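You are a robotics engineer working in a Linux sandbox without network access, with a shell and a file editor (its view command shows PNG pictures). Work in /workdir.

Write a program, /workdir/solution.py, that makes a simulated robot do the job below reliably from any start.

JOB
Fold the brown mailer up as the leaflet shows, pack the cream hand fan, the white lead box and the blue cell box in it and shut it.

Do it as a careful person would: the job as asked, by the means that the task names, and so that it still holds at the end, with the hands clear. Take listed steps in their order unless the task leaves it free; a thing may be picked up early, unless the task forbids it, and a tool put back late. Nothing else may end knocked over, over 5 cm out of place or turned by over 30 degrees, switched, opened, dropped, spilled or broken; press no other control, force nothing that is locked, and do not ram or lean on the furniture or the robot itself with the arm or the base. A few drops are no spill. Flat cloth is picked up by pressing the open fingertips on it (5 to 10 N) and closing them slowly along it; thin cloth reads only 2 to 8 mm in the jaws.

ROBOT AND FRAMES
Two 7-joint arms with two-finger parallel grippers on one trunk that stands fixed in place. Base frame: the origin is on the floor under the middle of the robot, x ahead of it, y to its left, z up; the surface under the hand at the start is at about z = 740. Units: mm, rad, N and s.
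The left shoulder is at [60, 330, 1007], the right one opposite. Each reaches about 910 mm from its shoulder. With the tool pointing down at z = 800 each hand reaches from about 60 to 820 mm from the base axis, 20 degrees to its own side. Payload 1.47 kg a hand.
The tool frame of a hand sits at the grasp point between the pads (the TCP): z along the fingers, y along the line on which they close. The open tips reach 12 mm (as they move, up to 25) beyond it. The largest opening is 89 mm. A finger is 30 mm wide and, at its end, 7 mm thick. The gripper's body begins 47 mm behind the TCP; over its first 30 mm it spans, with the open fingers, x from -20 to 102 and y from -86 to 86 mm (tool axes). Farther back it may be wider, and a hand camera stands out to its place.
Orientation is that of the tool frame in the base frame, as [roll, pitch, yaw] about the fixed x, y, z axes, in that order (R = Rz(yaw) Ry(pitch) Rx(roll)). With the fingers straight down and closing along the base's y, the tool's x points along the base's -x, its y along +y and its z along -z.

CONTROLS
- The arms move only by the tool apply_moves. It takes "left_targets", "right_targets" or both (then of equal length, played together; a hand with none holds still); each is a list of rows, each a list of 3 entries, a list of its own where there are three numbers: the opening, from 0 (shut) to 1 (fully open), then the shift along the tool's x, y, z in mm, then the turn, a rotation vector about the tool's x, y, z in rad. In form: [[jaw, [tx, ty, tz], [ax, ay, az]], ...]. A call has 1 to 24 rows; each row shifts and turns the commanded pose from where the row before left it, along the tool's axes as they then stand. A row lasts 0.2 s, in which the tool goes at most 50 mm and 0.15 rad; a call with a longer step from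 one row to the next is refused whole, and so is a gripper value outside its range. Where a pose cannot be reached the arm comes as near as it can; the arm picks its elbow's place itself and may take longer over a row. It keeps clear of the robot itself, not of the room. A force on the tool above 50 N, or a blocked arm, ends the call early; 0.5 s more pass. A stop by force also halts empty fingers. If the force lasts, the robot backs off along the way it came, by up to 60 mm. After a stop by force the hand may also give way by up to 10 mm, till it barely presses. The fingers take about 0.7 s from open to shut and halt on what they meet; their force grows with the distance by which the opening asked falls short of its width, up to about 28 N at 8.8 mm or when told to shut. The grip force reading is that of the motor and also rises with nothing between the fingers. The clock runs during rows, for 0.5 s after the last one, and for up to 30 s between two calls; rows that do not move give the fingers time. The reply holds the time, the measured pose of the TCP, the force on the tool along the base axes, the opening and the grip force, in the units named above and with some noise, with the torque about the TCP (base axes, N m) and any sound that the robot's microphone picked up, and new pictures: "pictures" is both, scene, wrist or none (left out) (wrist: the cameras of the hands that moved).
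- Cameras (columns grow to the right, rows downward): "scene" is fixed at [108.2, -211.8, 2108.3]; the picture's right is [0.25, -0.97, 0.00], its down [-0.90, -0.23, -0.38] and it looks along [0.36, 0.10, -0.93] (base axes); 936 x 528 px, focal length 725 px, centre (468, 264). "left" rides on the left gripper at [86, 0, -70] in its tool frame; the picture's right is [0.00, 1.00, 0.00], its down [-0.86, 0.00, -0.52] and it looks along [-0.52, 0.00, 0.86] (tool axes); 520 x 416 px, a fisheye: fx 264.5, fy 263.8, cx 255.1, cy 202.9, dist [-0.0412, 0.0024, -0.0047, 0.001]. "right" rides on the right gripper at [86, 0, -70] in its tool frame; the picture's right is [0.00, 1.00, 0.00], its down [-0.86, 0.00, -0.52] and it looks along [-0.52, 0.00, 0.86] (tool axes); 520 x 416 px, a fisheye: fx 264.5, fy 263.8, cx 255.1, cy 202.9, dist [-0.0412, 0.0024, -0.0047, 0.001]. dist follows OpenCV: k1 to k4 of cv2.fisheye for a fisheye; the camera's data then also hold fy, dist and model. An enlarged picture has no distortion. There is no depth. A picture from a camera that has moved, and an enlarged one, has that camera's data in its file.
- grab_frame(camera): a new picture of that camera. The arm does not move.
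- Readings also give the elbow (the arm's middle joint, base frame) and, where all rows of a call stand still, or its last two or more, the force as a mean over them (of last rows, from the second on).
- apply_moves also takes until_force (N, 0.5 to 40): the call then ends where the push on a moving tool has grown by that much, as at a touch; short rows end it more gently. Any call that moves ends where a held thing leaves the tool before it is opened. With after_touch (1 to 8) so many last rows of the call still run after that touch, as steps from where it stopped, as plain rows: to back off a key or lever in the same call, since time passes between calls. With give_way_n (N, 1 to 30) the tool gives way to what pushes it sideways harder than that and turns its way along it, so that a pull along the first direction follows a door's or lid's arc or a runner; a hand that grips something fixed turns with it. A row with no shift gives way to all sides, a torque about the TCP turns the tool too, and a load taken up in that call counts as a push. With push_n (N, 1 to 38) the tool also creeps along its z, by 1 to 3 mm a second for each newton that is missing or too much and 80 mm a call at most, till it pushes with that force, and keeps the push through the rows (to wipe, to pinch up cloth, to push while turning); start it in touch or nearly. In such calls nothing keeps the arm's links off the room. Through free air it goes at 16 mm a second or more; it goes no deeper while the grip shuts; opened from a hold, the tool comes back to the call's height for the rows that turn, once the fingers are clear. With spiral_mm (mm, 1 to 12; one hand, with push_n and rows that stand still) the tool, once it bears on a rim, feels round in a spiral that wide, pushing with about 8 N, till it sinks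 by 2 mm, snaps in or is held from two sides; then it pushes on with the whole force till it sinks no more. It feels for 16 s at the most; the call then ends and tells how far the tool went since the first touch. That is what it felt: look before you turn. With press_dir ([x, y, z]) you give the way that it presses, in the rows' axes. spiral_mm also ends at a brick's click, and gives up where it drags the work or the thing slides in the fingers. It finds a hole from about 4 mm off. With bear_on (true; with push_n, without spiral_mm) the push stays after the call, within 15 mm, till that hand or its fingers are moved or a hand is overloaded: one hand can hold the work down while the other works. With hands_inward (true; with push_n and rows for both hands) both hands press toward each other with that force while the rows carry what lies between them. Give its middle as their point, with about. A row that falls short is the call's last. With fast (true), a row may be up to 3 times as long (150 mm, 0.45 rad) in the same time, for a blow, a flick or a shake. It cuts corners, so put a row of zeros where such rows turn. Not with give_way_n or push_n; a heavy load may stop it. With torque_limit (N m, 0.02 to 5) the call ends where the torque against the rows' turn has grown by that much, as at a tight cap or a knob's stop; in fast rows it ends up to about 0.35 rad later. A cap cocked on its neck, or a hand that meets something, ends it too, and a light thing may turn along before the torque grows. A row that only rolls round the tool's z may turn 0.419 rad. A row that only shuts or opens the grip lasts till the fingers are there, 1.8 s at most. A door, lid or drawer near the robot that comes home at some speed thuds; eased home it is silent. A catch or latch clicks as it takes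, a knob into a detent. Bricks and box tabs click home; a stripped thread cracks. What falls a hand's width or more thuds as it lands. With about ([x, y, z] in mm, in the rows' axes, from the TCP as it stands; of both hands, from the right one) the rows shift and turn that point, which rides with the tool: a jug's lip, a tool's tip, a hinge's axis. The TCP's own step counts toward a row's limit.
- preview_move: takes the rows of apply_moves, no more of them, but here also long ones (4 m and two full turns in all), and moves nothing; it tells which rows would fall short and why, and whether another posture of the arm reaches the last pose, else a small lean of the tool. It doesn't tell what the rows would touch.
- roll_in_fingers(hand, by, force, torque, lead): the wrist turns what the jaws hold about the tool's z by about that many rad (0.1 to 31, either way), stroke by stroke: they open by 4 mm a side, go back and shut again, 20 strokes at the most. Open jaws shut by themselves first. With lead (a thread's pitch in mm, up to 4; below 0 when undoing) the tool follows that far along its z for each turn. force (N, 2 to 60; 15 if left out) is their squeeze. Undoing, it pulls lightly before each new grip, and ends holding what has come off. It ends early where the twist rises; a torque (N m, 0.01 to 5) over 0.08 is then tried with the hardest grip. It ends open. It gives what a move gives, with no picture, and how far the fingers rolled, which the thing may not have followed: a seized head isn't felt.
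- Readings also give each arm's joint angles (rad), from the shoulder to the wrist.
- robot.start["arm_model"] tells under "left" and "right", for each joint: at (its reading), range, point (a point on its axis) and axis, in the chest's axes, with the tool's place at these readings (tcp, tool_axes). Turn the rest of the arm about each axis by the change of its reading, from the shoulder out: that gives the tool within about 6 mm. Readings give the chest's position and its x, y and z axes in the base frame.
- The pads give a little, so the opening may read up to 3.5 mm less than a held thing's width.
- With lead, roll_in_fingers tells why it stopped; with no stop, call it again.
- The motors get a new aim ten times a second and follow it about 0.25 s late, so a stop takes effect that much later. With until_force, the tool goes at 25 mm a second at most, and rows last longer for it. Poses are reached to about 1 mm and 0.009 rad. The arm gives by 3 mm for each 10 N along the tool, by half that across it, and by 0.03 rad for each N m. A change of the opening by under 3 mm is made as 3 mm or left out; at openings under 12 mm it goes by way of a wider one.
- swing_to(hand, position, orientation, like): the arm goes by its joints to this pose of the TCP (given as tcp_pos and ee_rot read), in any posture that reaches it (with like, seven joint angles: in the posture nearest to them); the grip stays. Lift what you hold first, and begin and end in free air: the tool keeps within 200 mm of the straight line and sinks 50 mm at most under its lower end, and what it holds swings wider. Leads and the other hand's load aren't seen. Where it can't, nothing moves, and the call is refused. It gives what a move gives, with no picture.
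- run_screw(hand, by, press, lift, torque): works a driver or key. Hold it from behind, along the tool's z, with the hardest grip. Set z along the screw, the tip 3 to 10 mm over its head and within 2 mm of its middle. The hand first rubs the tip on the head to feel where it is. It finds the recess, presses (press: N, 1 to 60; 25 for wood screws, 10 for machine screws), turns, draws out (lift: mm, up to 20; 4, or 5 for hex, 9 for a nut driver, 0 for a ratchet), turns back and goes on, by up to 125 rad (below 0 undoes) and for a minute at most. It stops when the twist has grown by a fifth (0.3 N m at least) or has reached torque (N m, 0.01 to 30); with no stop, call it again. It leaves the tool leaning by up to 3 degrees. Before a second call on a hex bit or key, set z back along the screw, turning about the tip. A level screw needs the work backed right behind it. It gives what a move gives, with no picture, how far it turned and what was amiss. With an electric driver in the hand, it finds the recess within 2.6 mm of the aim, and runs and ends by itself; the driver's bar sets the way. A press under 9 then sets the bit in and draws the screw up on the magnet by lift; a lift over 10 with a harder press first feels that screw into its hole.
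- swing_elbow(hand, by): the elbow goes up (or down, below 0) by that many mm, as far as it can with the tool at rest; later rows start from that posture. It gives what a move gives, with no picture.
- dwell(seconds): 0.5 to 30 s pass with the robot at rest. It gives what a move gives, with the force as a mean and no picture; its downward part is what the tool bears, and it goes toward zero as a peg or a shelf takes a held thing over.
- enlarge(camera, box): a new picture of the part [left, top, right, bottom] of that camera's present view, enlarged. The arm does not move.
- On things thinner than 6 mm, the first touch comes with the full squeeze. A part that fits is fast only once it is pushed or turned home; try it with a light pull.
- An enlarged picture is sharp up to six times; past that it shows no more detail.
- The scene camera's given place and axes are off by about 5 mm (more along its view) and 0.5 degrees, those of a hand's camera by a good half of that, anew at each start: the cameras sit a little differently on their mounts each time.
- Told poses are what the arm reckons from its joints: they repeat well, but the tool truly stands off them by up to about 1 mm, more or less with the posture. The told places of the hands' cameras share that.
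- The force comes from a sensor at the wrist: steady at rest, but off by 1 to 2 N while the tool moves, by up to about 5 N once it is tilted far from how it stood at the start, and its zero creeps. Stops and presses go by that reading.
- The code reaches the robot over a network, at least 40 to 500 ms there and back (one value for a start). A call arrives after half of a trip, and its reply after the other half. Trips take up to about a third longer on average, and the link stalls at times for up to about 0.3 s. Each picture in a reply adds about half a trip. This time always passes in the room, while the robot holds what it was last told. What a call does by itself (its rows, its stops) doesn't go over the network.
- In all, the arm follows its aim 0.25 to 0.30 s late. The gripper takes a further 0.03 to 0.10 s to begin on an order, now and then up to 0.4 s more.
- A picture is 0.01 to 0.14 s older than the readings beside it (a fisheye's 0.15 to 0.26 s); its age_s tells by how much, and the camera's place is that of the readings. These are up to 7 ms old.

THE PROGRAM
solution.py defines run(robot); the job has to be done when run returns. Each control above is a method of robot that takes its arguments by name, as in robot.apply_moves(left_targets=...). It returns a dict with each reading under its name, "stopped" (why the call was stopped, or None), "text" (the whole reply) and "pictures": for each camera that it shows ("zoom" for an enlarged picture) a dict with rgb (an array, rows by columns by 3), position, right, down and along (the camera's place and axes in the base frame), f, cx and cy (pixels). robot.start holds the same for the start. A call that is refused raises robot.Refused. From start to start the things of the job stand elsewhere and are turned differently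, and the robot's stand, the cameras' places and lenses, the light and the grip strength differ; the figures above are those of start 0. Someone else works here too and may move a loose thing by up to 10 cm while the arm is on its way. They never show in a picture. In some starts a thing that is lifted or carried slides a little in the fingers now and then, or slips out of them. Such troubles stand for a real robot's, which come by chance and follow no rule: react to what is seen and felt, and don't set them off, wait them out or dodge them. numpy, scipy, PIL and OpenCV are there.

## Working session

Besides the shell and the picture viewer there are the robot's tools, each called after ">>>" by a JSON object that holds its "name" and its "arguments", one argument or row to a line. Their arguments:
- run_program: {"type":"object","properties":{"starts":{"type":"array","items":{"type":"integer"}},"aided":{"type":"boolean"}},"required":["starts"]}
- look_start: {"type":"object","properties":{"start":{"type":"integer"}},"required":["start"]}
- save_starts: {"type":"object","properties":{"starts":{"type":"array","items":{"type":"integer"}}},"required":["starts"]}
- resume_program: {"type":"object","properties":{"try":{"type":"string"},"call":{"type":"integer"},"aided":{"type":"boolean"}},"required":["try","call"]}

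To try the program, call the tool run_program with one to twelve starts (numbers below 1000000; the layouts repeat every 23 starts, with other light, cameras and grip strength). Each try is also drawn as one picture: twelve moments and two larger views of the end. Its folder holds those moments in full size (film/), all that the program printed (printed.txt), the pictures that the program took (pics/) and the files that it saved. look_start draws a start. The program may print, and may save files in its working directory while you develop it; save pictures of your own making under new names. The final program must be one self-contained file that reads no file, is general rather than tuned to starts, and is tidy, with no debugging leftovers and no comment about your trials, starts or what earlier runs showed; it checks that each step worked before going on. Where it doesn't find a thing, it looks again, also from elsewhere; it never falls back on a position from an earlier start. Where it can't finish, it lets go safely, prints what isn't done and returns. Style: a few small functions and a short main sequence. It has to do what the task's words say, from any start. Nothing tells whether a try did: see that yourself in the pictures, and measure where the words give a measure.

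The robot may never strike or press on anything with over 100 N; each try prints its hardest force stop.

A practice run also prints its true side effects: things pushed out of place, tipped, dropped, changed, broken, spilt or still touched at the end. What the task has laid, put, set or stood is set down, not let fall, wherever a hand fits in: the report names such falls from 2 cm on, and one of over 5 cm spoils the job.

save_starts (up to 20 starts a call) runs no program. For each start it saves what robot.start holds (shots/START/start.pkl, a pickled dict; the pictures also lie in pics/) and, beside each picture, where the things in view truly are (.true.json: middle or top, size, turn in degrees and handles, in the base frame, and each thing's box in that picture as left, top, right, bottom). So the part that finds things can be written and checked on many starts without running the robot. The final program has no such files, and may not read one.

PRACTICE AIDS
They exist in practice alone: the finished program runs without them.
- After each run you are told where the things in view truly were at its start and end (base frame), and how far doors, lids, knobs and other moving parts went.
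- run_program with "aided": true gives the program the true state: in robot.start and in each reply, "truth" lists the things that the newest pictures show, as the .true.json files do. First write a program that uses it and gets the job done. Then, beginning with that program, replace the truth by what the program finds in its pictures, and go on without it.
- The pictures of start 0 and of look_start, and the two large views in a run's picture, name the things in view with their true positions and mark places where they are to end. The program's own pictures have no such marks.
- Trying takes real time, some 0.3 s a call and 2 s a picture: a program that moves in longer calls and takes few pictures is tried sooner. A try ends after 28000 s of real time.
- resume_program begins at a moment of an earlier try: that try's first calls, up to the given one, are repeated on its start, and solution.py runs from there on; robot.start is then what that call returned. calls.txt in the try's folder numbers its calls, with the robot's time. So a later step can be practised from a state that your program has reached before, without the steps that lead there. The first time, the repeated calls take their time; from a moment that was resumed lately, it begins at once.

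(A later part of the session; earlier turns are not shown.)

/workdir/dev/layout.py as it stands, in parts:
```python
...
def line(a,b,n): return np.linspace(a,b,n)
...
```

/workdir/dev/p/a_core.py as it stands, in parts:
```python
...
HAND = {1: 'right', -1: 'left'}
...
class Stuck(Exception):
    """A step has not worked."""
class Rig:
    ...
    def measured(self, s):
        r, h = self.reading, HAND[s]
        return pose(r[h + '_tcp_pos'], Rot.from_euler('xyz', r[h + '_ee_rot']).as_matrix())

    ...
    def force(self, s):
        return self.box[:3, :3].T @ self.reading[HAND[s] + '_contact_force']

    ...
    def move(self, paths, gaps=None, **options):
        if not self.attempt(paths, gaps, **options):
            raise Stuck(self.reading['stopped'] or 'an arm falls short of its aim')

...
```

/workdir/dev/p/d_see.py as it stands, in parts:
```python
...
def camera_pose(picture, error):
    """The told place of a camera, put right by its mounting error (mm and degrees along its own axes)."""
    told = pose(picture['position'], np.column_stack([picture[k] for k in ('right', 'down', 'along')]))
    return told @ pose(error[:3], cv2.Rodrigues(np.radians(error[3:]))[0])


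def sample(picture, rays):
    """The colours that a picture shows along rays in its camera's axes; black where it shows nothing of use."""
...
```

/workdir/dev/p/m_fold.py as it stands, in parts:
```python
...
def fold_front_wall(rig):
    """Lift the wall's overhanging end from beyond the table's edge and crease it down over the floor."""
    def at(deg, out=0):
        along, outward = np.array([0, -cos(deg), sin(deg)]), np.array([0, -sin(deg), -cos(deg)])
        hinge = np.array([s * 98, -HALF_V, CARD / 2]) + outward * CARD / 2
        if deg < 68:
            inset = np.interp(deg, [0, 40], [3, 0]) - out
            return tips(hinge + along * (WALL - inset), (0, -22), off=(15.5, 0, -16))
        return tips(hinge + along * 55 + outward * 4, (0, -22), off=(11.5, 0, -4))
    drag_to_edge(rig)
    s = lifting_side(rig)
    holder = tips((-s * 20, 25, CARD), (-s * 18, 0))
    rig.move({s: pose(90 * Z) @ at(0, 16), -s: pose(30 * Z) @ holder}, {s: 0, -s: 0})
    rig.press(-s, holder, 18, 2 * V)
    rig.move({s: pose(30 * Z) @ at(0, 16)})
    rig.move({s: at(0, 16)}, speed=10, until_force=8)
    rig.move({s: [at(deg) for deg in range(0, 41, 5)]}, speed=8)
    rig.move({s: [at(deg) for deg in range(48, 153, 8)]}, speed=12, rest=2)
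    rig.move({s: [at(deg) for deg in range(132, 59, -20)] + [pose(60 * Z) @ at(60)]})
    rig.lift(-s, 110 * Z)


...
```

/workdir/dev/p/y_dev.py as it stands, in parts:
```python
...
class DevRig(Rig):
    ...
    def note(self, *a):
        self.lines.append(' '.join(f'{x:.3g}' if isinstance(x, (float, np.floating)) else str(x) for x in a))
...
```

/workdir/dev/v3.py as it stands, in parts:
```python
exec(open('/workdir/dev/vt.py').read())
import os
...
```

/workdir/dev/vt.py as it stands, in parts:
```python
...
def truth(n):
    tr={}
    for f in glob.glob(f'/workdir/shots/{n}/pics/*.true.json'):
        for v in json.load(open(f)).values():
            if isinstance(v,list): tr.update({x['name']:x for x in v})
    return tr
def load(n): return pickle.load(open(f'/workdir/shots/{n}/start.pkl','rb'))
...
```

View /workdir/runs/050_start6/film.png

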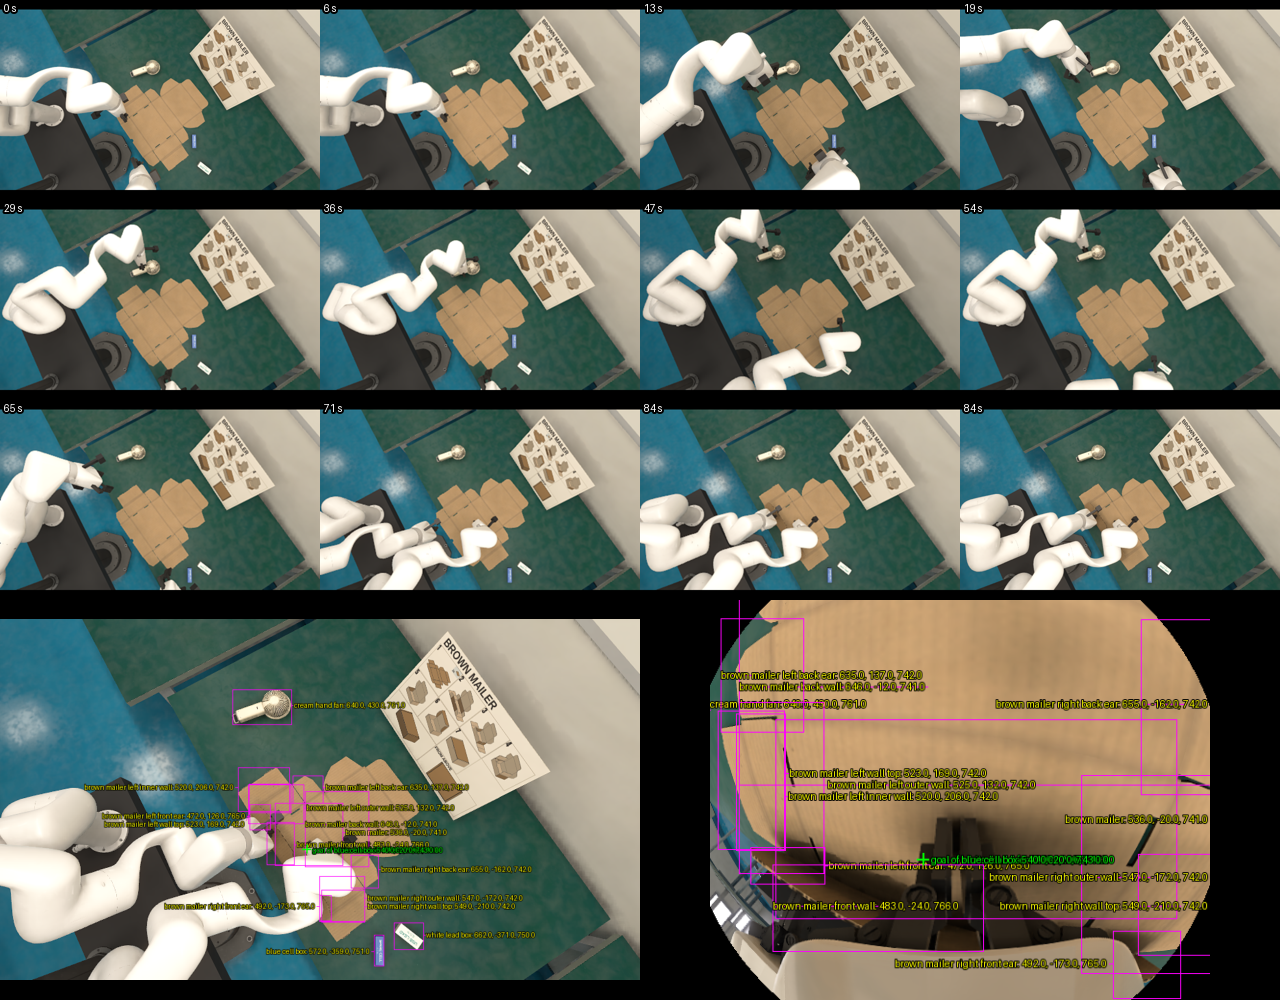

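```bash
cd /workdir; cp dev/p/m_fold.py /tmp/m_fold.bak; python3 - <<'E'
p='dev/p/m_fold.py'; s=open(p).read()
s=s.replace("""    rig.move({s: [at(deg) for deg in range(48, 153, 8)]}, speed=12, rest=2)
""","""    rig.move({s: [at(deg) for deg in range(48, 121, 8)]}, speed=12, rest=2)
    for deg in range(124, 153, 4):
        rig.move({s: at(deg)}, speed=12, rest=2, pictures='both')
        rig.note(deg, rig.force(-s), rig.reading[HAND[-s]+'_wrist_torque'], rig.reading[HAND[s]+'_wrist_torque'], (np.linalg.inv(rig.box)@rig.measured(-s))[:3,3])
    raise Stuck('x')
""")
open(p,'w').write(s)
E
dev/rp 050_start6 36; cp /tmp/m_fold.bak dev/p/m_fold.py
```

```text
REPLAY = ('050_start6', 36)
```

>>> {"name": "resume_program", "arguments": {
  "try": "050_start6",
  "call": 36,
  "aided": true
}}

```text
start 6: the program ran to its end; ended at 100 s after 9 calls; force stops 0; side effects: mailer is still touched; mailer front is still touched; picture: runs/051_start6/film.png
truly, at the start (base frame, mm): brown mailer middle [530.0, -21.0, 741.0], turned -84.0 degrees; cream hand fan middle [668.0, 297.0, 761.0], turned -102.0 degrees; brown mailer inside top [534.0, -20.0, 743.0], turned -84.0 degrees; white lead box middle [662.0, -371.0, 750.0], turned 111.0 degrees; blue cell box middle [692.0, -220.0, 751.0], turned -122.0 degrees; brown mailer left front ear middle [407.0, 118.0, 741.0], turned to -0.0 degrees (shut 90.0, open 0.0); brown mailer left outer wall middle [515.0, 131.0, 741.0], turned to 0.0 degrees (shut 90.0, open 0.0); brown mailer left wall top middle [511.0, 168.0, 741.0], turned to 0.0 degrees (shut 90.0, open 0.0); brown mailer left inner wall middle [508.0, 205.0, 741.0], turned to 0.0 degrees (shut 90.0, open 0.0); brown mailer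 front wall middle [420.0, -32.0, 741.0], turned to 0.0 degrees (shut 90.0, open 0.0); brown mailer left back ear middle [624.0, 139.0, 741.0], turned to 0.0 degrees (shut 90.0, open 0.0); brown mailer back wall middle [640.0, -10.0, 741.0], turned to -0.0 degrees (shut 90.0, open 0.0); brown mailer right front ear middle [436.0, -181.0, 741.0], turned to -0.0 degrees (shut 90.0, open 0.0); brown mailer right outer wall middle [545.0, -172.0, 741.0], turned to 0.0 degrees (shut 90.0, open 0.0); brown mailer right wall top middle [549.0, -210.0, 741.0], turned to 0.0 degrees (shut 90.0, open 0.0); brown mailer right inner wall middle [552.0, -246.0, 741.0], turned to 0.0 degrees (shut 90.0, open 0.0)
truly, at the end (base frame, mm): brown mailer middle [532.0, -20.0, 741.0], turned -85.0 degrees; cream hand fan middle [640.0, 430.0, 761.0], turned -101.0 degrees; brown mailer inside top [536.0, -20.0, 743.0], turned -85.0 degrees; white lead box middle [662.0, -371.0, 750.0], turned 111.0 degrees; blue cell box middle [572.0, -359.0, 751.0], turned -122.0 degrees; brown mailer left front ear middle [462.0, 120.0, 773.0], turned to -27.9 degrees (shut 90.0, open 0.0); brown mailer front wall middle [485.0, -24.0, 760.0], turned to 147.4 degrees (shut 90.0, open 0.0); brown mailer left outer wall middle [519.0, 132.0, 742.0], turned to 0.0 degrees (shut 90.0, open 0.0); brown mailer back wall middle [643.0, -10.0, 741.0], turned to 0.0 degrees (shut 90.0, open 0.0); brown mailer left wall top middle [516.0, 169.0, 742.0], turned to -0.0 degrees (shut 90.0, open 0.0); brown mailer right outer wall middle [546.0, -172.0, 741.0], turned to 0.0 degrees (shut 90.0, open 0.0); brown mailer right front ear middle [488.0, -170.0, 773.0], turned to -27.9 degrees (shut 90.0, open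 0.0); brown mailer left inner wall middle [513.0, 206.0, 742.0], turned to -0.0 degrees (shut 90.0, open 0.0); brown mailer right back ear middle [654.0, -160.0, 742.0], turned to 0.0 degrees (shut 90.0, open 0.0); brown mailer right wall top middle [549.0, -209.0, 742.0], turned to -0.0 degrees (shut 90.0, open 0.0); brown mailer left back ear middle [628.0, 139.0, 741.0], turned to 0.0 degrees (shut 90.0, open 0.0)
truly, parts that move: brown mailer left front ear turns from 90 (shut) to 0 (open) degrees: -0 at the start, -27.9 to -0 on the way, -27.9 at the end; brown mailer left outer wall turns from 90 (shut) to 0 (open) degrees: 0 at the start, 0 to 0.1 on the way, 0 at the end; brown mailer left wall top turns from 90 (shut) to 0 (open) degrees: 0 at the start, 0 to 0 on the way, -0 at the end; brown mailer left inner wall turns from 90 (shut) to 0 (open) degrees: 0 at the start, 0 to 0 on the way, -0 at the end; brown mailer front wall turns from 90 (shut) to 0 (open) degrees: 0 at the start, 0 to 147.4 on the way, 147.4 at the end; brown mailer left back ear turns from 90 (shut) to 0 (open) degrees: 0 at the start, 0 to 0 on the way, 0 at the end; brown mailer back wall turns from 90 (shut) to 0 (open) degrees: -0 at the start, -0 to -0 on the way, 0 at the end; brown mailer right front ear turns from 90 (shut) to 0 (open) degrees: -0 at the start, -27.9 to -0 on the way, -27.9 at the end
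Not done: x
['== raise the front wall'] 44s real
```

```bash
cd /workdir; tail -18 runs/051_start6/log.txt | cut -c1-200; ls runs/051_start6/pics | tail -8
```

```text
36 t80 fold_front_wall:619 l[ -99 -140   21] F[-2 -6 -1] g0
37 t90 fold_front_wall:620 l[-97 -65  43] F[ 0 -4  0] g0
38 t91 fold_front_wall:622 l[-97 -61  41] F[-1 -5  1] g0
124 [-1.8  2.5 18.3] [0.04, 0.03, -0.08] [-0.04, 0.01, -0.01] [27.  25.7 26.4]
39 t92 fold_front_wall:622 l[-97 -58  40] F[ 0 -4  1] g0
128 [-2.   2.6 18.3] [0.02, 0.04, -0.07] [-0.02, 0.02, -0.02] [27.  25.7 26.4]
40 t94 fold_front_wall:622 l[-97 -55  38] F[ 0 -4  1] g0
132 [-1.7  2.3 18.2] [0.07, 0.01, -0.08] [-0.03, -0.04, -0.01] [27.  25.7 26.4]
41 t95 fold_front_wall:622 l[-97 -51  35] F[-1 -4  2] g0
136 [-1.8  2.5 18.3] [0.03, 0.01, -0.06] [0.0, 0.0, 0.02] [27.  25.7 26.4]
42 t96 fold_front_wall:622 l[-98 -49  33] F[-1 -6  4] g0
140 [-1.9  2.6 18.1] [0.04, 0.01, -0.07] [-0.01, 0.01, 0.02] [27.  25.7 26.4]
43 t98 fold_front_wall:622 l[-97 -47  31] F[-1 -7  5] g0
144 [-1.8  2.8 18. ] [0.04, 0.02, -0.05] [0.01, -0.05, 0.02] [27.  25.7 26.4]
44 t99 fold_front_wall:622 l[-97 -45  29] F[-2 -9  7] g0
148 [-1.7  2.9 18. ] [0.05, 0.0, -0.06] [-0.02, -0.06, 0.01] [27.  25.7 26.4]
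45 t100 fold_front_wall:622 l[-97 -43  26] F[ -2 -10   9] g0
152 [-1.7  3.2 17.9] [0.05, 0.0, -0.09] [0.01, -0.05, 0.01] [27.1 25.7 26.4]
058_left.json
058_left.png
058_scene.json
058_scene.png
059_left.json
059_left.png
059_scene.json
059_scene.png
```

```bash
cd /workdir; dev/rp; grep -h "sight" runs/050_start0/log.txt | head -30; echo; grep -h sight runs/050_start6/log.txt | head -20; echo;  grep -h sight runs/050_start8/log.txt | head -20; cat dev/mock.py; cat dev/vt.py
```

```text
REPLAY = None
sight cream hand fan right [526.  300.4 139.6] 0.491 1
sight cream hand fan right [519.5 299.2 -36.6] 0.0513 1
sight white lead box right [-335.3  569.    68.6] 0.727 0.984
sight white lead box right [-335.3  569.  -111.4] 0.727 0.984
sight white lead box right [ 333.5 -282.9  107.4] 0.221 0.782
sight white lead box right [ 333.5 -282.9  -72.6] 0.221 0.782
sight white lead box right [ 482.5 -485.4    1.3] 0.034 0.609
sight white lead box right [ 482.5 -485.4 -178.7] 0.034 0.609
sight white lead box left [ 331.5 -189.    99.1] 0.337 0.751
sight white lead box left [ 331.5 -189.   -80.9] 0.337 0.751
sight white lead box left [ 207.1 -204.5   62.4] 0.0847 0.519
sight white lead box left [ 207.1 -204.5 -117.6] 0.0847 0.519
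sight white lead box left [ 481.3 -483.8  176.6] 0.279 0.999
sight white lead box left [ 481.3 -483.8   -3.4] 0.279 0.999
sight white lead box right [1143.1 -505.7   91.7] 0.184 0.781
sight white lead box right [1143.1 -505.7  -88.3] 0.184 0.781
sight blue cell box right [ 611.2 -475.7    7.2] 0.0333 0.932
sight blue cell box right [ 611.2 -475.7 -172.8] 0.0333 0.932
sight cream hand fan left [589.9 590.8   7.4] 0.645 1
sight cream hand fan left [585.8 590.6 170.3] 0.64 1
sight cream hand fan left [526.6 290.2 137.2] 0.521 0.961
sight cream hand fan left [516.  298.8 -36.7] 0.0322 0.999
sight cream hand fan left [516.8 298.2 -36.9] 0.0606 0.919
sight cream hand fan left [712.3 598.4 169.6] 0.59 0.999
sight cream hand fan left [738.2 602.1   9.9] 0.466 0.786
sight cream hand fan left [574.9 433.8 138. ] 0.522 0.985
sight cream hand fan left [567.9 438.5 -36.6] 0.03 1
sight cream hand fan left [568.7 437.7 -37.1] 0.0334 0.878
sight cream hand fan left [464.5  16.6 119.1] 0.0381 0.998

sight cream hand fan right [673.8 303.7 159.2] 0.473 1
sight cream hand fan right [669.9 300.9 -11.6] 0.0689 1
sight white lead box right [ 662.8 -369.7  111.2] 0.0643 0.941
sight white lead box right [ 662.8 -369.7  -68.8] 0.0643 0.941
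sight blue cell box right [ 693.1 -219.3   57.8] 0.0676 0.937
sight blue cell box right [ 693.1 -219.3 -122.2] 0.0676 0.937
sight cream hand fan left [566.1 637.6 175.4] 0.662 1
sight cream hand fan left [560.1 639.8   4.9] 0.67 1
sight cream hand fan left [672.8 294.7 171. ] 0.529 1
sight cream hand fan left [667.8 297.  -11.7] 0.0289 0.998
sight cream hand fan left [667.9 296.2 -11.9] 0.107 0.886
sight blue cell box right [ 692.6 -219.2   57.8] 0.0372 0.948
sight blue cell box right [ 692.6 -219.2 -122.2] 0.0372 0.948
sight blue cell box right [ 692.9 -220.3   57.8] 0.0419 0.996

sight cream hand fan right [529.4 274.8  20.6] 0.0819 1
sight cream hand fan right [ 537.7  280.  -160.7] 0.529 1
sight white lead box right [ 514.6 -428.4   44.6] 0.0809 1
sight white lead box right [ 514.6 -428.4 -135.4] 0.0809 1
sight blue cell box right [ 634.7 -451.2    6.1] 0.108 0.929
sight blue cell box right [ 634.7 -451.2 -173.9] 0.108 0.929
sight cream hand fan left [526.5 273.   19.6] 0.0292 0.999
sight cream hand fan left [ 531.2  276.  -163.4] 0.529 1
sight cream hand fan left [528.1 274.9  20.2] 0.148 0.906
import sys, pickle, json, glob, numpy as np, importlib.util, io, contextlib
from scipy.spatial.transform import Rotation as Rot
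sys.path.insert(0, '/workdir/dev')
from lib0 import fk, ik, LO, HI, pose
EDGES = dict(zip(range(23), [350,200,300,300,300,350,400,300,350,300,200,300,300,400,350,350,300,300,450,350,300,300,300]))
class Mock:
    class Refused(Exception): pass
    def __init__(s, n):
        s.start = pickle.load(open(f'/workdir/shots/{n}/start.pkl', 'rb')); s.tr = {}
        for f in glob.glob(f'/workdir/shots/{n}/pics/*.true.json'):
            for v in json.load(open(f)).values():
                if isinstance(v, list): s.tr.update({x['name']: x for x in v})
        s.q = {h: np.array(s.start[h + '_joint angles']) for h in ('left', 'right')}
        s.T = {h: pose(s.start[h + '_tcp_pos'], Rot.from_euler('xyz', s.start[h + '_ee_rot']).as_matrix()) for h in s.q}
        s.gap = {h: 88.8 for h in s.q}; s.t = 0; s.n = 0; s.bad = {}; s.log = []
    def names(s):
        f = sys._getframe(); names = []
        while f:
            if f.f_code.co_filename.endswith('solution.py'): names.append((f.f_code.co_name, f.f_lineno, f.f_locals))
            f = f.f_back
        return [n for n in names if n[0] not in ('f', 'call', 'move', 'attempt', 'shift', 'grip', 'press', 'bear', 'lift', 'swing')]
    def reply(s):
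        s.n += 1; N = s.names(); width = next((s.m.ITEMS[n[2]['name']].width for n in N if n[0] in ('pick', 'park', 'pack')), 3)
        r = dict(time=s.t, stopped=None, text='', pictures=s.start['pictures'], heard='click, click')
        for h in s.q:
            r[h + '_tcp_pos'] = s.T[h][:3, 3].tolist(); r[h + '_ee_rot'] = Rot.from_matrix(s.T[h][:3, :3]).as_euler('xyz').tolist()
            r[h + '_finger_gap'] = s.gap[h] or width; r[h + '_contact_force'] = [0, 0, 0.]; r[h + '_joint angles'] = s.q[h].tolist()
        return r
    def solve(s, h, key):
        q, e = ik(h, s.T[h], s.q[h], np.array([0, 0.2, -0.2, 0, 0, 0, 0]), 25)
        if q[3] < 0.45: q2 = q.copy(); q2[1] -= 0.3; q2[3] = 1.0; q, e = ik(h, s.T[h], q2, np.array([0, 0.2, -0.2, 0, 0, 0, 0]), 25)
        s.q[h] = q; m = np.minimum(q - LO, HI - q)
        why = 'reach' if e > 0.01 else f'J{m.argmin()+1}' if m.min() < 0.08 else 'straight' if q[3] < 0.6 else None
        if why: s.bad.setdefault(f'{key} {h[0]} {why}', 0); s.bad[f'{key} {h[0]} {why}'] += 1
    def apply_moves(s, left_targets=None, right_targets=None, **kw):
        rows = {h: r for h, r in (('left', left_targets), ('right', right_targets)) if r}; key = '%s:%d' % s.names()[0][:2]
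        for i in range(len(next(iter(rows.values())))):
            for h, r in rows.items():
                j, d, w = r[i]; assert np.linalg.norm(d) <= 50.01 and np.linalg.norm(w) <= 0.1501 and 0 <= j <= 1
                s.T[h] = s.T[h] @ pose(d, Rot.from_rotvec(w).as_matrix()); s.gap[h] = j * 88.8; s.solve(h, key)
            s.t += 0.2; s.log.append((key, dict(s.T), dict(s.gap), dict(s.q)))
        s.t += 0.7
        return s.reply()
    def swing_to(s, hand, position, orientation, like=None):
        s.T[hand] = pose(position, Rot.from_euler('xyz', orientation).as_matrix()); s.q[hand] = ik(hand, s.T[hand], like)[0]; s.solve(hand, 'swing'); s.t += 4
        return s.reply()
    def __getattr__(s, k): return lambda **a: s.reply()
def load():
    sp = importlib.util.spec_from_file_location('solution', '/workdir/solution.py'); m = importlib.util.module_from_spec(sp); sp.loader.exec_module(m); m.MOCK = True; return m
def play(m, n):
    r = Mock(n); r.m = m; b = r.tr['brown mailer']; yaw = -45 if n == 18 else -90
    def place(k): x = r.tr[k]; return m.on_table(*x['centre'][:2], x['yaw'] + 90 * ('fan' in k))
    def measure(rig, pictures, **e):
        if any(x[0] == 'drag_to_edge' for x in r.names()): rig.box = m.overhanging(rig)
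        rig.fold.update(e); return True
    def item(rig, k, p): rig.items.setdefault(k, place(k)); return True
    m.search_blank = lambda *a: place('brown mailer'); m.calibrate = lambda *a: True; m.measure = measure; m.search_item = item
    m.find_edge = lambda *a: m.on_table(0, 0, yaw) @ m.pose(EDGES[n] * m.V); m.sight = lambda rig, k, p, g, *a, **b: (g, 0, 1)
    m.votes = lambda rig, p, frame, reach, step, *a: np.float32(np.add.outer(frame[:3, 1] @ rig.edge[:3, 1] * np.arange(-reach, reach + 1, step), frame[:3, 0] @ rig.edge[:3, 1] * np.arange(-reach, reach + 1, step)) + (frame - rig.edge)[:3, 3] @ rig.edge[:3, 1] > 0)
    out = io.StringIO()
    with contextlib.redirect_stdout(out): m.run(r)
    return r, out.getvalue()
if __name__ == '__main__':
    m = load()
    for n in map(int, sys.argv[1:]):
        r, out = play(m, n); print(n, EDGES[n], f'{r.t:.0f}s {r.n} calls', sum('park' in l for l in m.DevRig.me.lines) // 2, 'parked', r.bad, out[:out.index('[')])
import sys,json,glob,pickle,time,numpy as np,cv2
for f in ('a_core','b_model','d_see','e_find'): exec(open(f'/workdir/dev/p/{f}.py').read())
np.set_printoptions(precision=1,suppress=True,linewidth=220)
def pic(run,name):
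    d=glob.glob(f'/workdir/runs/{run}_*')[0]; c=json.load(open(f'{d}/pics/{name}.json')); c['rgb']=cv2.imread(f'{d}/pics/{name}.png')[...,::-1].copy(); return c
def show(outs,masks,path='/workdir/dev/sheet.png',cols=4,w=420):
    T=[]
    for o,m in zip(outs,masks):
        im=o.rgb[...,::-1].copy(); k=cv2.resize(m-o.shown,im.shape[:2],interpolation=cv2.INTER_NEAREST)
        im[o.known==0]//=2; im[k>0.5]=(0,0,255); im[k<-0.5]=(255,0,255); T.append(cv2.resize(im,(w,w),interpolation=cv2.INTER_AREA))
    while len(T)%cols: T.append(T[0]*0)
    cv2.imwrite(path,np.vstack([np.hstack(T[i:i+cols]) for i in range(0,len(T),cols)]))

def truth(n):
    tr={}
    for f in glob.glob(f'/workdir/shots/{n}/pics/*.true.json'):
        for v in json.load(open(f)).values():
            if isinstance(v,list): tr.update({x['name']:x for x in v})
    return tr
def load(n): return pickle.load(open(f'/workdir/shots/{n}/start.pkl','rb'))
class R:
    def __init__(s): s.error={c:np.zeros(6) for c in ('scene','left','right')}
```

View /workdir/runs/048_start1/film/00_0s.png

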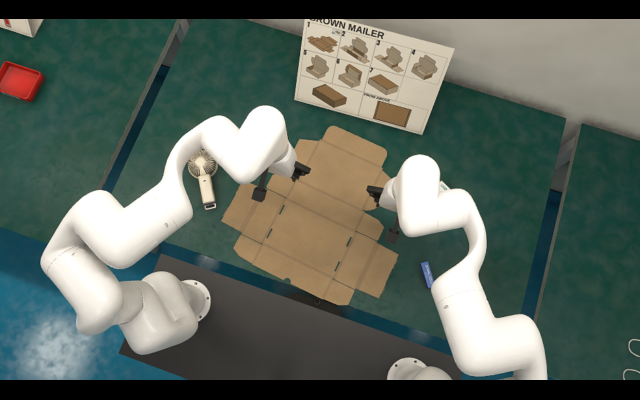

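```bash
cd /workdir; cat > /tmp/a.py <<'E'
exec(open('/workdir/dev/vt.py').read())
out=[]
for n in (1,10):
    p=load(n)['pictures']['scene']; 
    x,y=np.meshgrid(np.arange(-450,451,1.),np.arange(-250,451,1.))
    P=np.dstack([450-(y+250),-x,np.full_like(x,740)])
    T=np.linalg.inv(camera_pose(p,np.zeros(6))); im=sample(p,P@T[:3,:3].T+T[:3,3])[...,::-1].copy()
    for X in range(-200,451,50):
        cv2.line(im,(0,450-X),(30,450-X),(0,255,255),1); cv2.putText(im,str(X),(32,454-X),0,0.4,(0,255,255)); cv2.line(im,(440,450-X),(460,450-X),(0,255,255),1)
    out.append(im[:560])
cv2.imwrite('/workdir/dev/sheet.png',np.hstack(out))
for n in (1,10): print(truth(n)['brown mailer'])
E
python3 /tmp/a.py; ls runs/048_start1/pics
```

```text
{'name': 'brown mailer', 'centre': [350.0, 66.0, 741.0], 'size': [236.0, 153.0, 3.0], 'yaw': -97.0, 'tilt': 0, 'foot_top_z': [740.0, 743.0], 'box': [95, 8, 272, 135]}
{'name': 'brown mailer', 'centre': [378.0, 1.0, 741.0], 'size': [236.0, 153.0, 3.0], 'yaw': -82.0, 'tilt': 0, 'foot_top_z': [740.0, 743.0], 'box': [56, 6, 259, 162]}
000_left.json
000_left.png
000_right.json
000_right.png
000_scene.json
000_scene.png
005_left.json
005_left.png
005_right.json
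005_right.png
005_scene.json
005_scene.png
006_left.json
006_left.png
006_right.json
006_right.png
006_scene.json
006_scene.png
007_left.json
007_left.png
007_right.json
007_right.png
007_scene.json
007_scene.png
010_left.json
010_left.png
011_left.json
011_left.png
014_right.json
014_right.png
016_right.json
016_right.png
019_right.json
019_right.png
021_right.json
021_right.png
```

View /workdir/dev/sheet.png

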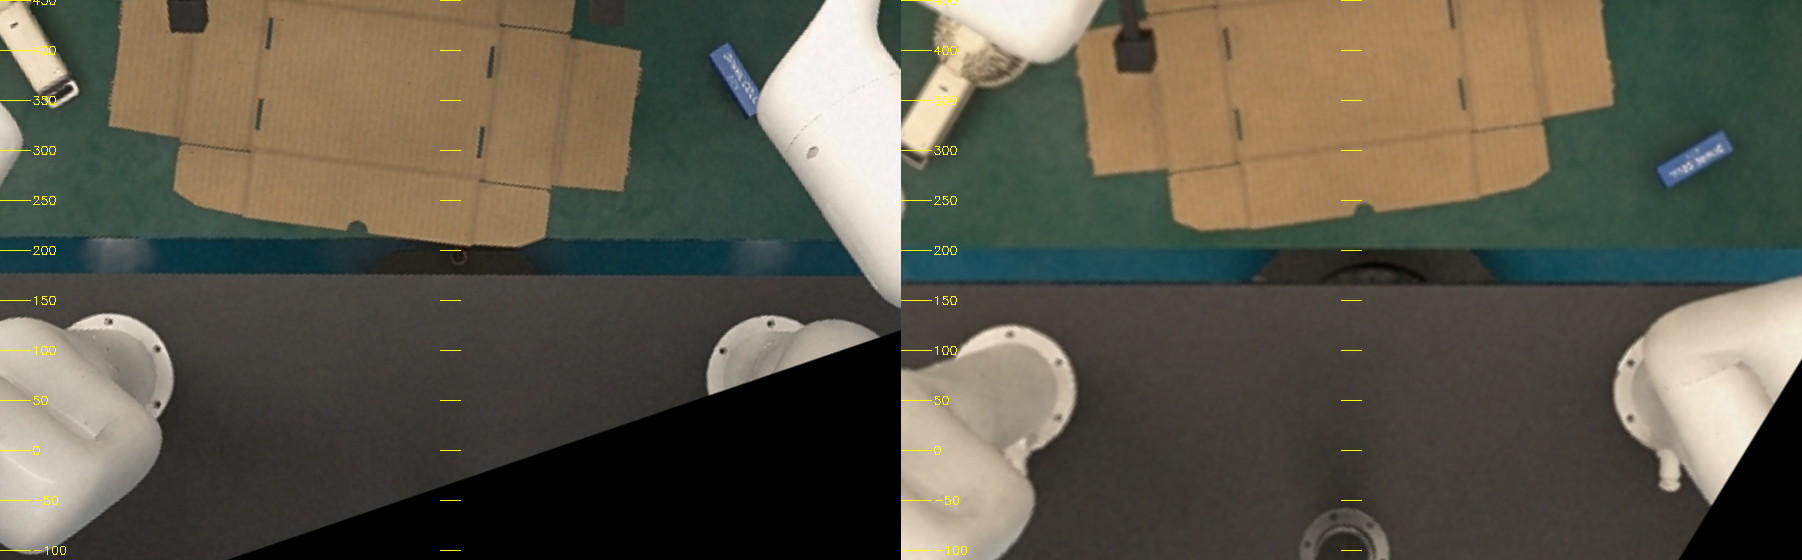

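```bash
cd /workdir; ls runs | tr '\n' ' '; for f in dev/e[1-4].py; do echo "#### $f"; cat $f | cut -c1-190 | head -40; done; for r in runs/00[1-6]*; do echo "## $r"; head -c 900 $r/printed.txt; done
```

```text
003_start5 004_start5 005_start5 006_start5 007_start5 008_start5 009_start5 010_start5 011_start5 012_start5 013_start5 014_start5 015_start5 016_start5 017_start5 018_start5 019_start5 020_start1 020_start5 021_start5 022_start5 023_start5 024_start5 025_start5 026_start5 027_start5 028_start5 029_start5 030_start5 031_start5 032_start5 033_start5 034_start5 035_start5 036_start5 037_start5 038_start5 039_start5 040_start5 041_start5 042_start5 043_start5 044_start5 045_start5 046_start5 047_start5 048_start0 048_start1 048_start6 048_start8 049_start0 049_start5 050_start0 050_start5 050_start6 050_start8 051_start6 #### dev/e1.py
def run(robot):
    g = Rig(robot)
    p = [480, -60, 1150]
    g.move(left=pose([400, 400, 1050], axes([0,0,-1],[-1,0,0])))
    g.move(right=pose(p, axes([0, 1, 0], [0, 0, 1])))
    print(g.r['text'])
    q = np.array(p) + [0, -60, 0]
    for j in (1, 0.5, 0):
        g.grip('right', j, 3)
        print(g.r['right_finger_gap'])
        pickle.dump((g.zoom(q, 110), g.at('right')), open(f'grip_{j}.pkl', 'wb'))
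    pickle.dump((g.zoom(np.array(p) + [0, -20, 0], 45), g.at('right')), open(f'grip_tip.pkl', 'wb'))
    g.move(right=pose(p, axes([0, 1, 0], [-1, 0, 0])))
    pickle.dump((g.zoom(q, 130), g.at('right')), open(f'grip_side.pkl', 'wb'))
    pickle.dump((g.zoom(np.array(p) + [0, -20, 0], 45), g.at('right')), open(f'grip_sidetip.pkl', 'wb'))
    print(g.r['text'])
#### dev/e2.py
def run(robot):
    g = Rig(robot); B = g.box(); c = Ctx(g, B); P, F, loc = c.P, c.F, c.loc
    U = 55
    def Q(v, z, lean=4):
        a = np.radians(lean)
        return P((U, v, z), (1,0,0), (0, np.sin(a), -np.cos(a)), 88.8, 1)
    def Hh(z): return P((-35, -10, z), (0, 1, 0), (np.sin(0.45), 0, -np.cos(0.45)))
    go(g, 'left', Hh(100)); go(g, 'right', Q(-150, 100))
    g.move(left=Hh(20), right=Q(-150, 15), jaw=dict(left=0, right=1))
    g.move(left=Hh(4), right=Q(-150, -1), step=4, hold=1); press(g, 'left', B[:3,:3] @ [0, 2, 32], 4); print('left press', loc('left'), F('left'), loc('right', 1), F('right'))
    for pre, k, step in ((6, 0, 5), (8, 0.5, 5), (8, 1.5, 5), (10, 0, 5), (10, 0, 2)):
        z0 = -1.0
        g.move(right=[Q(-152, 15), Q(-150, z0), Q(-143.5 + pre, z0)], step=10)
        print('pre', pre, k, step, loc('right', 1), F('right'))
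        L = 67.1 - pre
        def arc(a):
            r = np.radians(a); return Q(-76.4 - L * np.cos(r), z0 + L * np.sin(r), min(4 + max(0, a-4)*k, 40))
        g.move(right=[arc(a) for a in np.arange(4, 33, 4)], step=step); print(loc('right', 1), F('right'), F('left'))
        if np.linalg.norm(F('right')) > 2: break
    else: return
    g.zoom(B[:3,3], 220); g.show()
    def push(a, r=45, lean=30):
        a = np.radians(a)
        return Q(-76.4 - r*np.cos(a) - 1.4*np.sin(a), 1.4 + r*np.sin(a) - 1.4*np.cos(a), lean)
    g.move(right=push(45, 58, 20), step=5); print(loc('right', 1), F('right'))
    g.move(right=push(60, 55, 20), step=5); print(loc('right', 1), F('right'))
    g.frame(); g.show()
    g.move(right=[Q(-170, 50, 20), Q(-170, 100, 20)], step=15); g.frame(); g.show('released')
    def R(v, z): return P((U, v - 15.5, z), (0, -1, 0))
    g.move(right=R(-160, 100), jaw=dict(right=0)); 
    for top in (60, 90, 120, 140):
        g.move(right=R(-150, 5))
        for a in (top - 30, top - 15, top):
            z = 25
            g.move(right=R(-76.4 - z / np.tan(np.radians(a)) - 1.5, z + 1.5), step=10, hold=1); print(a, loc('right'), F('right'))
        g.frame(); g.show('pushed')
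        g.move(right=R(-150, 25), step=20)
        g.frame(); g.show('released')
    g.note(robot.dwell(seconds=10))
    g.frame(); g.show('later')
#### dev/e3.py
def run(robot):
    g = Rig(robot); B = g.box(); c = Ctx(g, B); P, F, loc = c.P, c.F, c.loc
    def Q(u, z, lean=4):
        a = np.radians(lean)
        return P((u, 0, z), (0,1,0), (-np.sin(a), 0, -np.cos(a)), 88.8, 1)
    def Hh(z): return P((0, 0, z), (0, 1, 0), (np.sin(0.45), 0, -np.cos(0.45)))
    go(g, 'left', Hh(100)); go(g, 'right', Q(270, 100))
    g.move(left=Hh(20), right=Q(270, 15), jaw=dict(left=0, right=1))
    g.move(left=Hh(3), right=Q(266, -0.5), step=4, hold=1); bear(g, 'left', 20); print('left press', loc('left'), F('left'), loc('right', 1), F('right'))
    z0 = -0.5
    L = 259.5 - 118.2 - 2.5
    def arc(a):
        r = np.radians(a); return Q(118.2 + L * np.cos(r), z0 + L * np.sin(r), 4 - 0.7 * a)
    g.move(right=arc(0), step=3); print('pre', loc('right', 1), F('right'), F('left'))
    g.move(right=arc(2), step=3); print('pre', loc('right', 1), F('right'), F('left'))
    D = np.eye(4); last = 2
    for a1 in (10, 20, 30, 40, 50):
        g.move(right=[D @ arc(a) for a in np.arange(last + 2, a1 + 1, 2)], push_n=4, press_dir=[0, -1, 0]); print(a1, loc('right', 1), F('right'), F('left'))
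        last = a1; D = g.cmd['right'] @ inv(arc(a1))
        g.frame('right'); g.show()
        if np.linalg.norm(F('right')) < 1.5: break
    g.move(right=shifted(g.cmd['right'], B[:3,:3] @ [40, 0, 40])); g.frame(); g.show('released')
#### dev/e4.py
def run(robot):
    g = Rig(robot); B = g.box(); c = Ctx(g, B); P, F, loc = c.P, c.F, c.loc
    def Hh(z): return P((40, 15, z), (0, 1, 0), (-np.sin(0.35), 0, -np.cos(0.35)))
    go(g, 'right', Hh(100))
    g.move(right=Hh(20), jaw=dict(right=0)); g.move(right=Hh(3), step=5); bear(g, 'right', 15)
    print(F('right'))
    g.move(right=shifted(g.cmd['right'], [-45, 0, 0]), step=8, push_n=15, bear_on=True, press_dir=(g.cmd['right'][:3,:3].T @ [0,0,-1]).tolist()); print('dragged', F('right'), loc('right'))
    bear(g, 'right', 25)
    g.frame(); g.show(); c.B = B = g.box()
    U = -75
    def R(a, r, lean):
        # the -x edge of the shut tips touches the wall, r from the crease
        a = np.radians(a); l = np.radians(lean)
        p = (U, -76.4 - r*np.cos(a) - 1.4*np.sin(a), 1.4 + r*np.sin(a) - 1.4*np.cos(a))
        return P(p, (0,-1,0), (0, np.sin(l), -np.cos(l)), off=(-14.5, 0, -1))
    go(g, 'left', shifted(R(0, 120, 45), [0, 0, 100]))
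    g.move(left=[shifted(R(0, 120, 45), [0, 0, -20]), R(-20, 52, 45)], jaw=dict(left=0), step=25)
    def lean(a): return np.interp(a, [0, 20, 90, 120, 150], [60, 55, 8, -5, -20])
    def meas(tag):
        T = inv(B) @ g.at('left'); p = T[:3,3] + T[:3,:3] @ [-14.5, 0, 23.5]; f = F('left')
        print(tag, p, f, 'M', round(float(-((p[1] + 76.4) * -(f[2] - f0[2]) - (p[2] - 1.4) * -(f[1] - f0[1]))), 1))
    g.move(left=R(-15, 52, 60), hold=2); f0 = F('left'); print('f0', f0)
    last = -15
    for a in (10, 20, 30, 0, 45, 60, 0, 90, 0, 120, 0, 140, 0):
        path = [R(x, 50, lean(x)) for x in np.linspace(last, a, int(abs(a - last)/8) + 2)[1:]]
        g.move(left=path, step=12, hold=2); meas(a); last = a if a else 0
        g.frame('left'); g.show()
        if 'fwall' not in str([k.replace('brown mailer front ', 'f') for k in [x['name'] for x in g.last['truth']]]): g.frame(); g.show()
    g.note(robot.dwell(seconds=10))
    g.frame(); g.show('later')
## runs/003_start5
{'stopped': None, 'text': '2.03 times; it has an f, cx and cy of its own', '2.03 times; it has an f, cx and cy of its own': '', 'truth': [{'name': 'brown mailer', 'centre': [514.0, 52.0, 741.0], 'size': [236.0, 153.0, 3.0], 'yaw': -69.0, 'tilt': 0, 'foot_top_z': [740.0, 743.0]}, {'name': 'cream hand fan', 'centre': [646.0, 377.0, 761.0], 'size': [92.0, 189.0, 42.0], 'yaw': -78.0, 'tilt': 4, 'foot_top_z': [733.0, 789.0], 'handles': [[610.0, 370.0, 756.0]]}, {'name': 'brown mailer inside', 'top': [518.0, 54.0, 743.0], 'size': [192.0, 126.0], 'yaw': -69.0}, {'name': 'white lead box', 'centre': [451.0, -251.0, 750.0], 'size': [74.0, 30.0, 20.0], 'yaw': 117.0, 'tilt': 0, 'foot_top_z': [740.0, 760.0]}, {'name': 'blue cell box', 'centre': [658.0, -346.0, 751.0], 'size': [74.0, 22.0, 22.0], 'yaw': -169.0, 'tilt':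 0, 'foot_top_z': [740.0, 762.0]}, {'name': 'brown mailer left wall top', 'centre': ## runs/004_start5
time: 5.2
left_tcp_pos: [399.7, 400.3, 1049.4]
left_ee_rot: [-3.142, 0.0, 3.142]
left_contact_force: [-0.1, 0.0, 0.0]
left_wrist_torque: [0.0, -0.01, 0.01]
left_finger_gap: 88.8
left_grasp_force: 0.1
left_joint angles: [0.599, -0.579, -0.614, 2.224, -0.325, 1.419, -3.026]
left_elbow: [-26.2, 424.9, 1276.3]
right_tcp_pos: [479.5, -59.6, 1150.6]
right_ee_rot: [-2.585, -1.571, 1.014]
right_contact_force: [-0.1, 0.3, 0.4]
right_wrist_torque: [-0.09, -0.01, -0.03]
right_finger_gap: 88.8
right_grasp_force: 0.1
right_joint angles: [1.648, -0.681, -1.272, 2.246, 1.176, 0.894, -2.028]
right_elbow: [123.3, -498.2, 1244.0]
right joints allow a turn about the tool's z of: [5.061, -2.443]
chest position: [-0.0, -0.1, 1007.2]
chest axes: [[1.0, 0.0, 0.0], [0.0, 1.0, 0.0], [0.0, 0.0, 1.0]]
88.8
44.4
0.0
time: 13.2
left_tcp_pos: [399.6, 400.3, 1049.4]
left_ee_rot: [-3.142, 0.0, 3.142]
left_contact_force## runs/005_start5
STOPPED 3 stopped in row 1 (left hand): the force on the tool changed by as much as was asked; the commanded pose now lies on the row's line, as far along as the tool got
left touch [-69.5  50.7   2.9] [ 0.  -0.5  1. ]
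left press [-69.5  50.8   2.7] [-3.2 -3.1 11.9]
time: 7.8
left_tcp_pos: [536.5, 135.0, 767.2]
left_ee_rot: [3.138, 0.0, 2.724]
left_contact_force: [-4.0, 1.9, 11.9]
left_mean force: [-3.64, 1.91, 11.12]
left_still pressing with: 12
left_wrist_torque: [0.1, 0.08, 0.01]
left_finger_gap: 0.0
left_grasp_force: 21.9
left_joint angles: [0.112, 0.475, 0.283, 2.058, -0.223, 0.635, -3.012]
left_elbow: [236.0, 295.1, 1244.1]
right_tcp_pos: [385.6, -61.2, 774.5]
right_ee_rot: [3.138, 0.002, -2.775]
right_contact_force: [0.0, 0.1, 0.1]
right_mean force: [0.04, 0.06, 0.25]
right_wrist_torque: [-0.02, -0.01, 0.0]
right_finger_gap: 0.0
right_grasp_force: 18.9
right_joint angles: [1.381, ## runs/006_start5
OFF 1 left 19.7 0.072
OFF 2 left 20.3 0.072
left press [18.2 45.7  2.7] [-5.7 -2.9 20.5]
right [  29.8 -166.2    1.3] [-0.2  0.2  0.5]
edge -161 [  29.4 -161.1    1.2] [-0.3  0.   0.4] [-5.6 -2.8 20.5]
edge -160 [  29.9 -159.8    0.6] [-0.1  0.   0.4] [-5.7 -3.2 20.7]
edge -159 [  30.  -159.     0.8] [-0.2 -0.2  0.5] [-5.6 -2.8 20.5]
edge -158.5 [  29.7 -158.8    0.8] [-0.3 -0.2  0.5] [-5.4 -2.7 20.5]
edge -158 [  30.1 -158.8    0.6] [-0.4 -1.4  0.6] [-5.2 -2.7 20.5]
edge -157.5 [  30.1 -158.8    0.7] [-0.2 -2.1  0.5] [-5.1 -2.7 20.4]
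edge -157 [  30.  -158.7    0.6] [ 0.5 -4.8  1.2] [-5.3 -2.6 20.4]
L 65.1
3 [  30.  -158.7    3.5] [ 0.3 -3.7 -0.7]
[13]  t=16.6 ([514.0, 52.0, 741.0], -69.0, 0) bwall=0 fwall=2 lbear=0 lfear=-0 lowall=0 lid=-0 rbear=0 rfear=0 rlwing=0 rowall=0 rwtop=-0
6 [  29.5 -156.6    8. ] [-0.3 -0.1  0.2]
[15]  t=18.1 ([515.0, 52.0, 741.0], -69.0, 0) bwall=0 fwall=1 l
```

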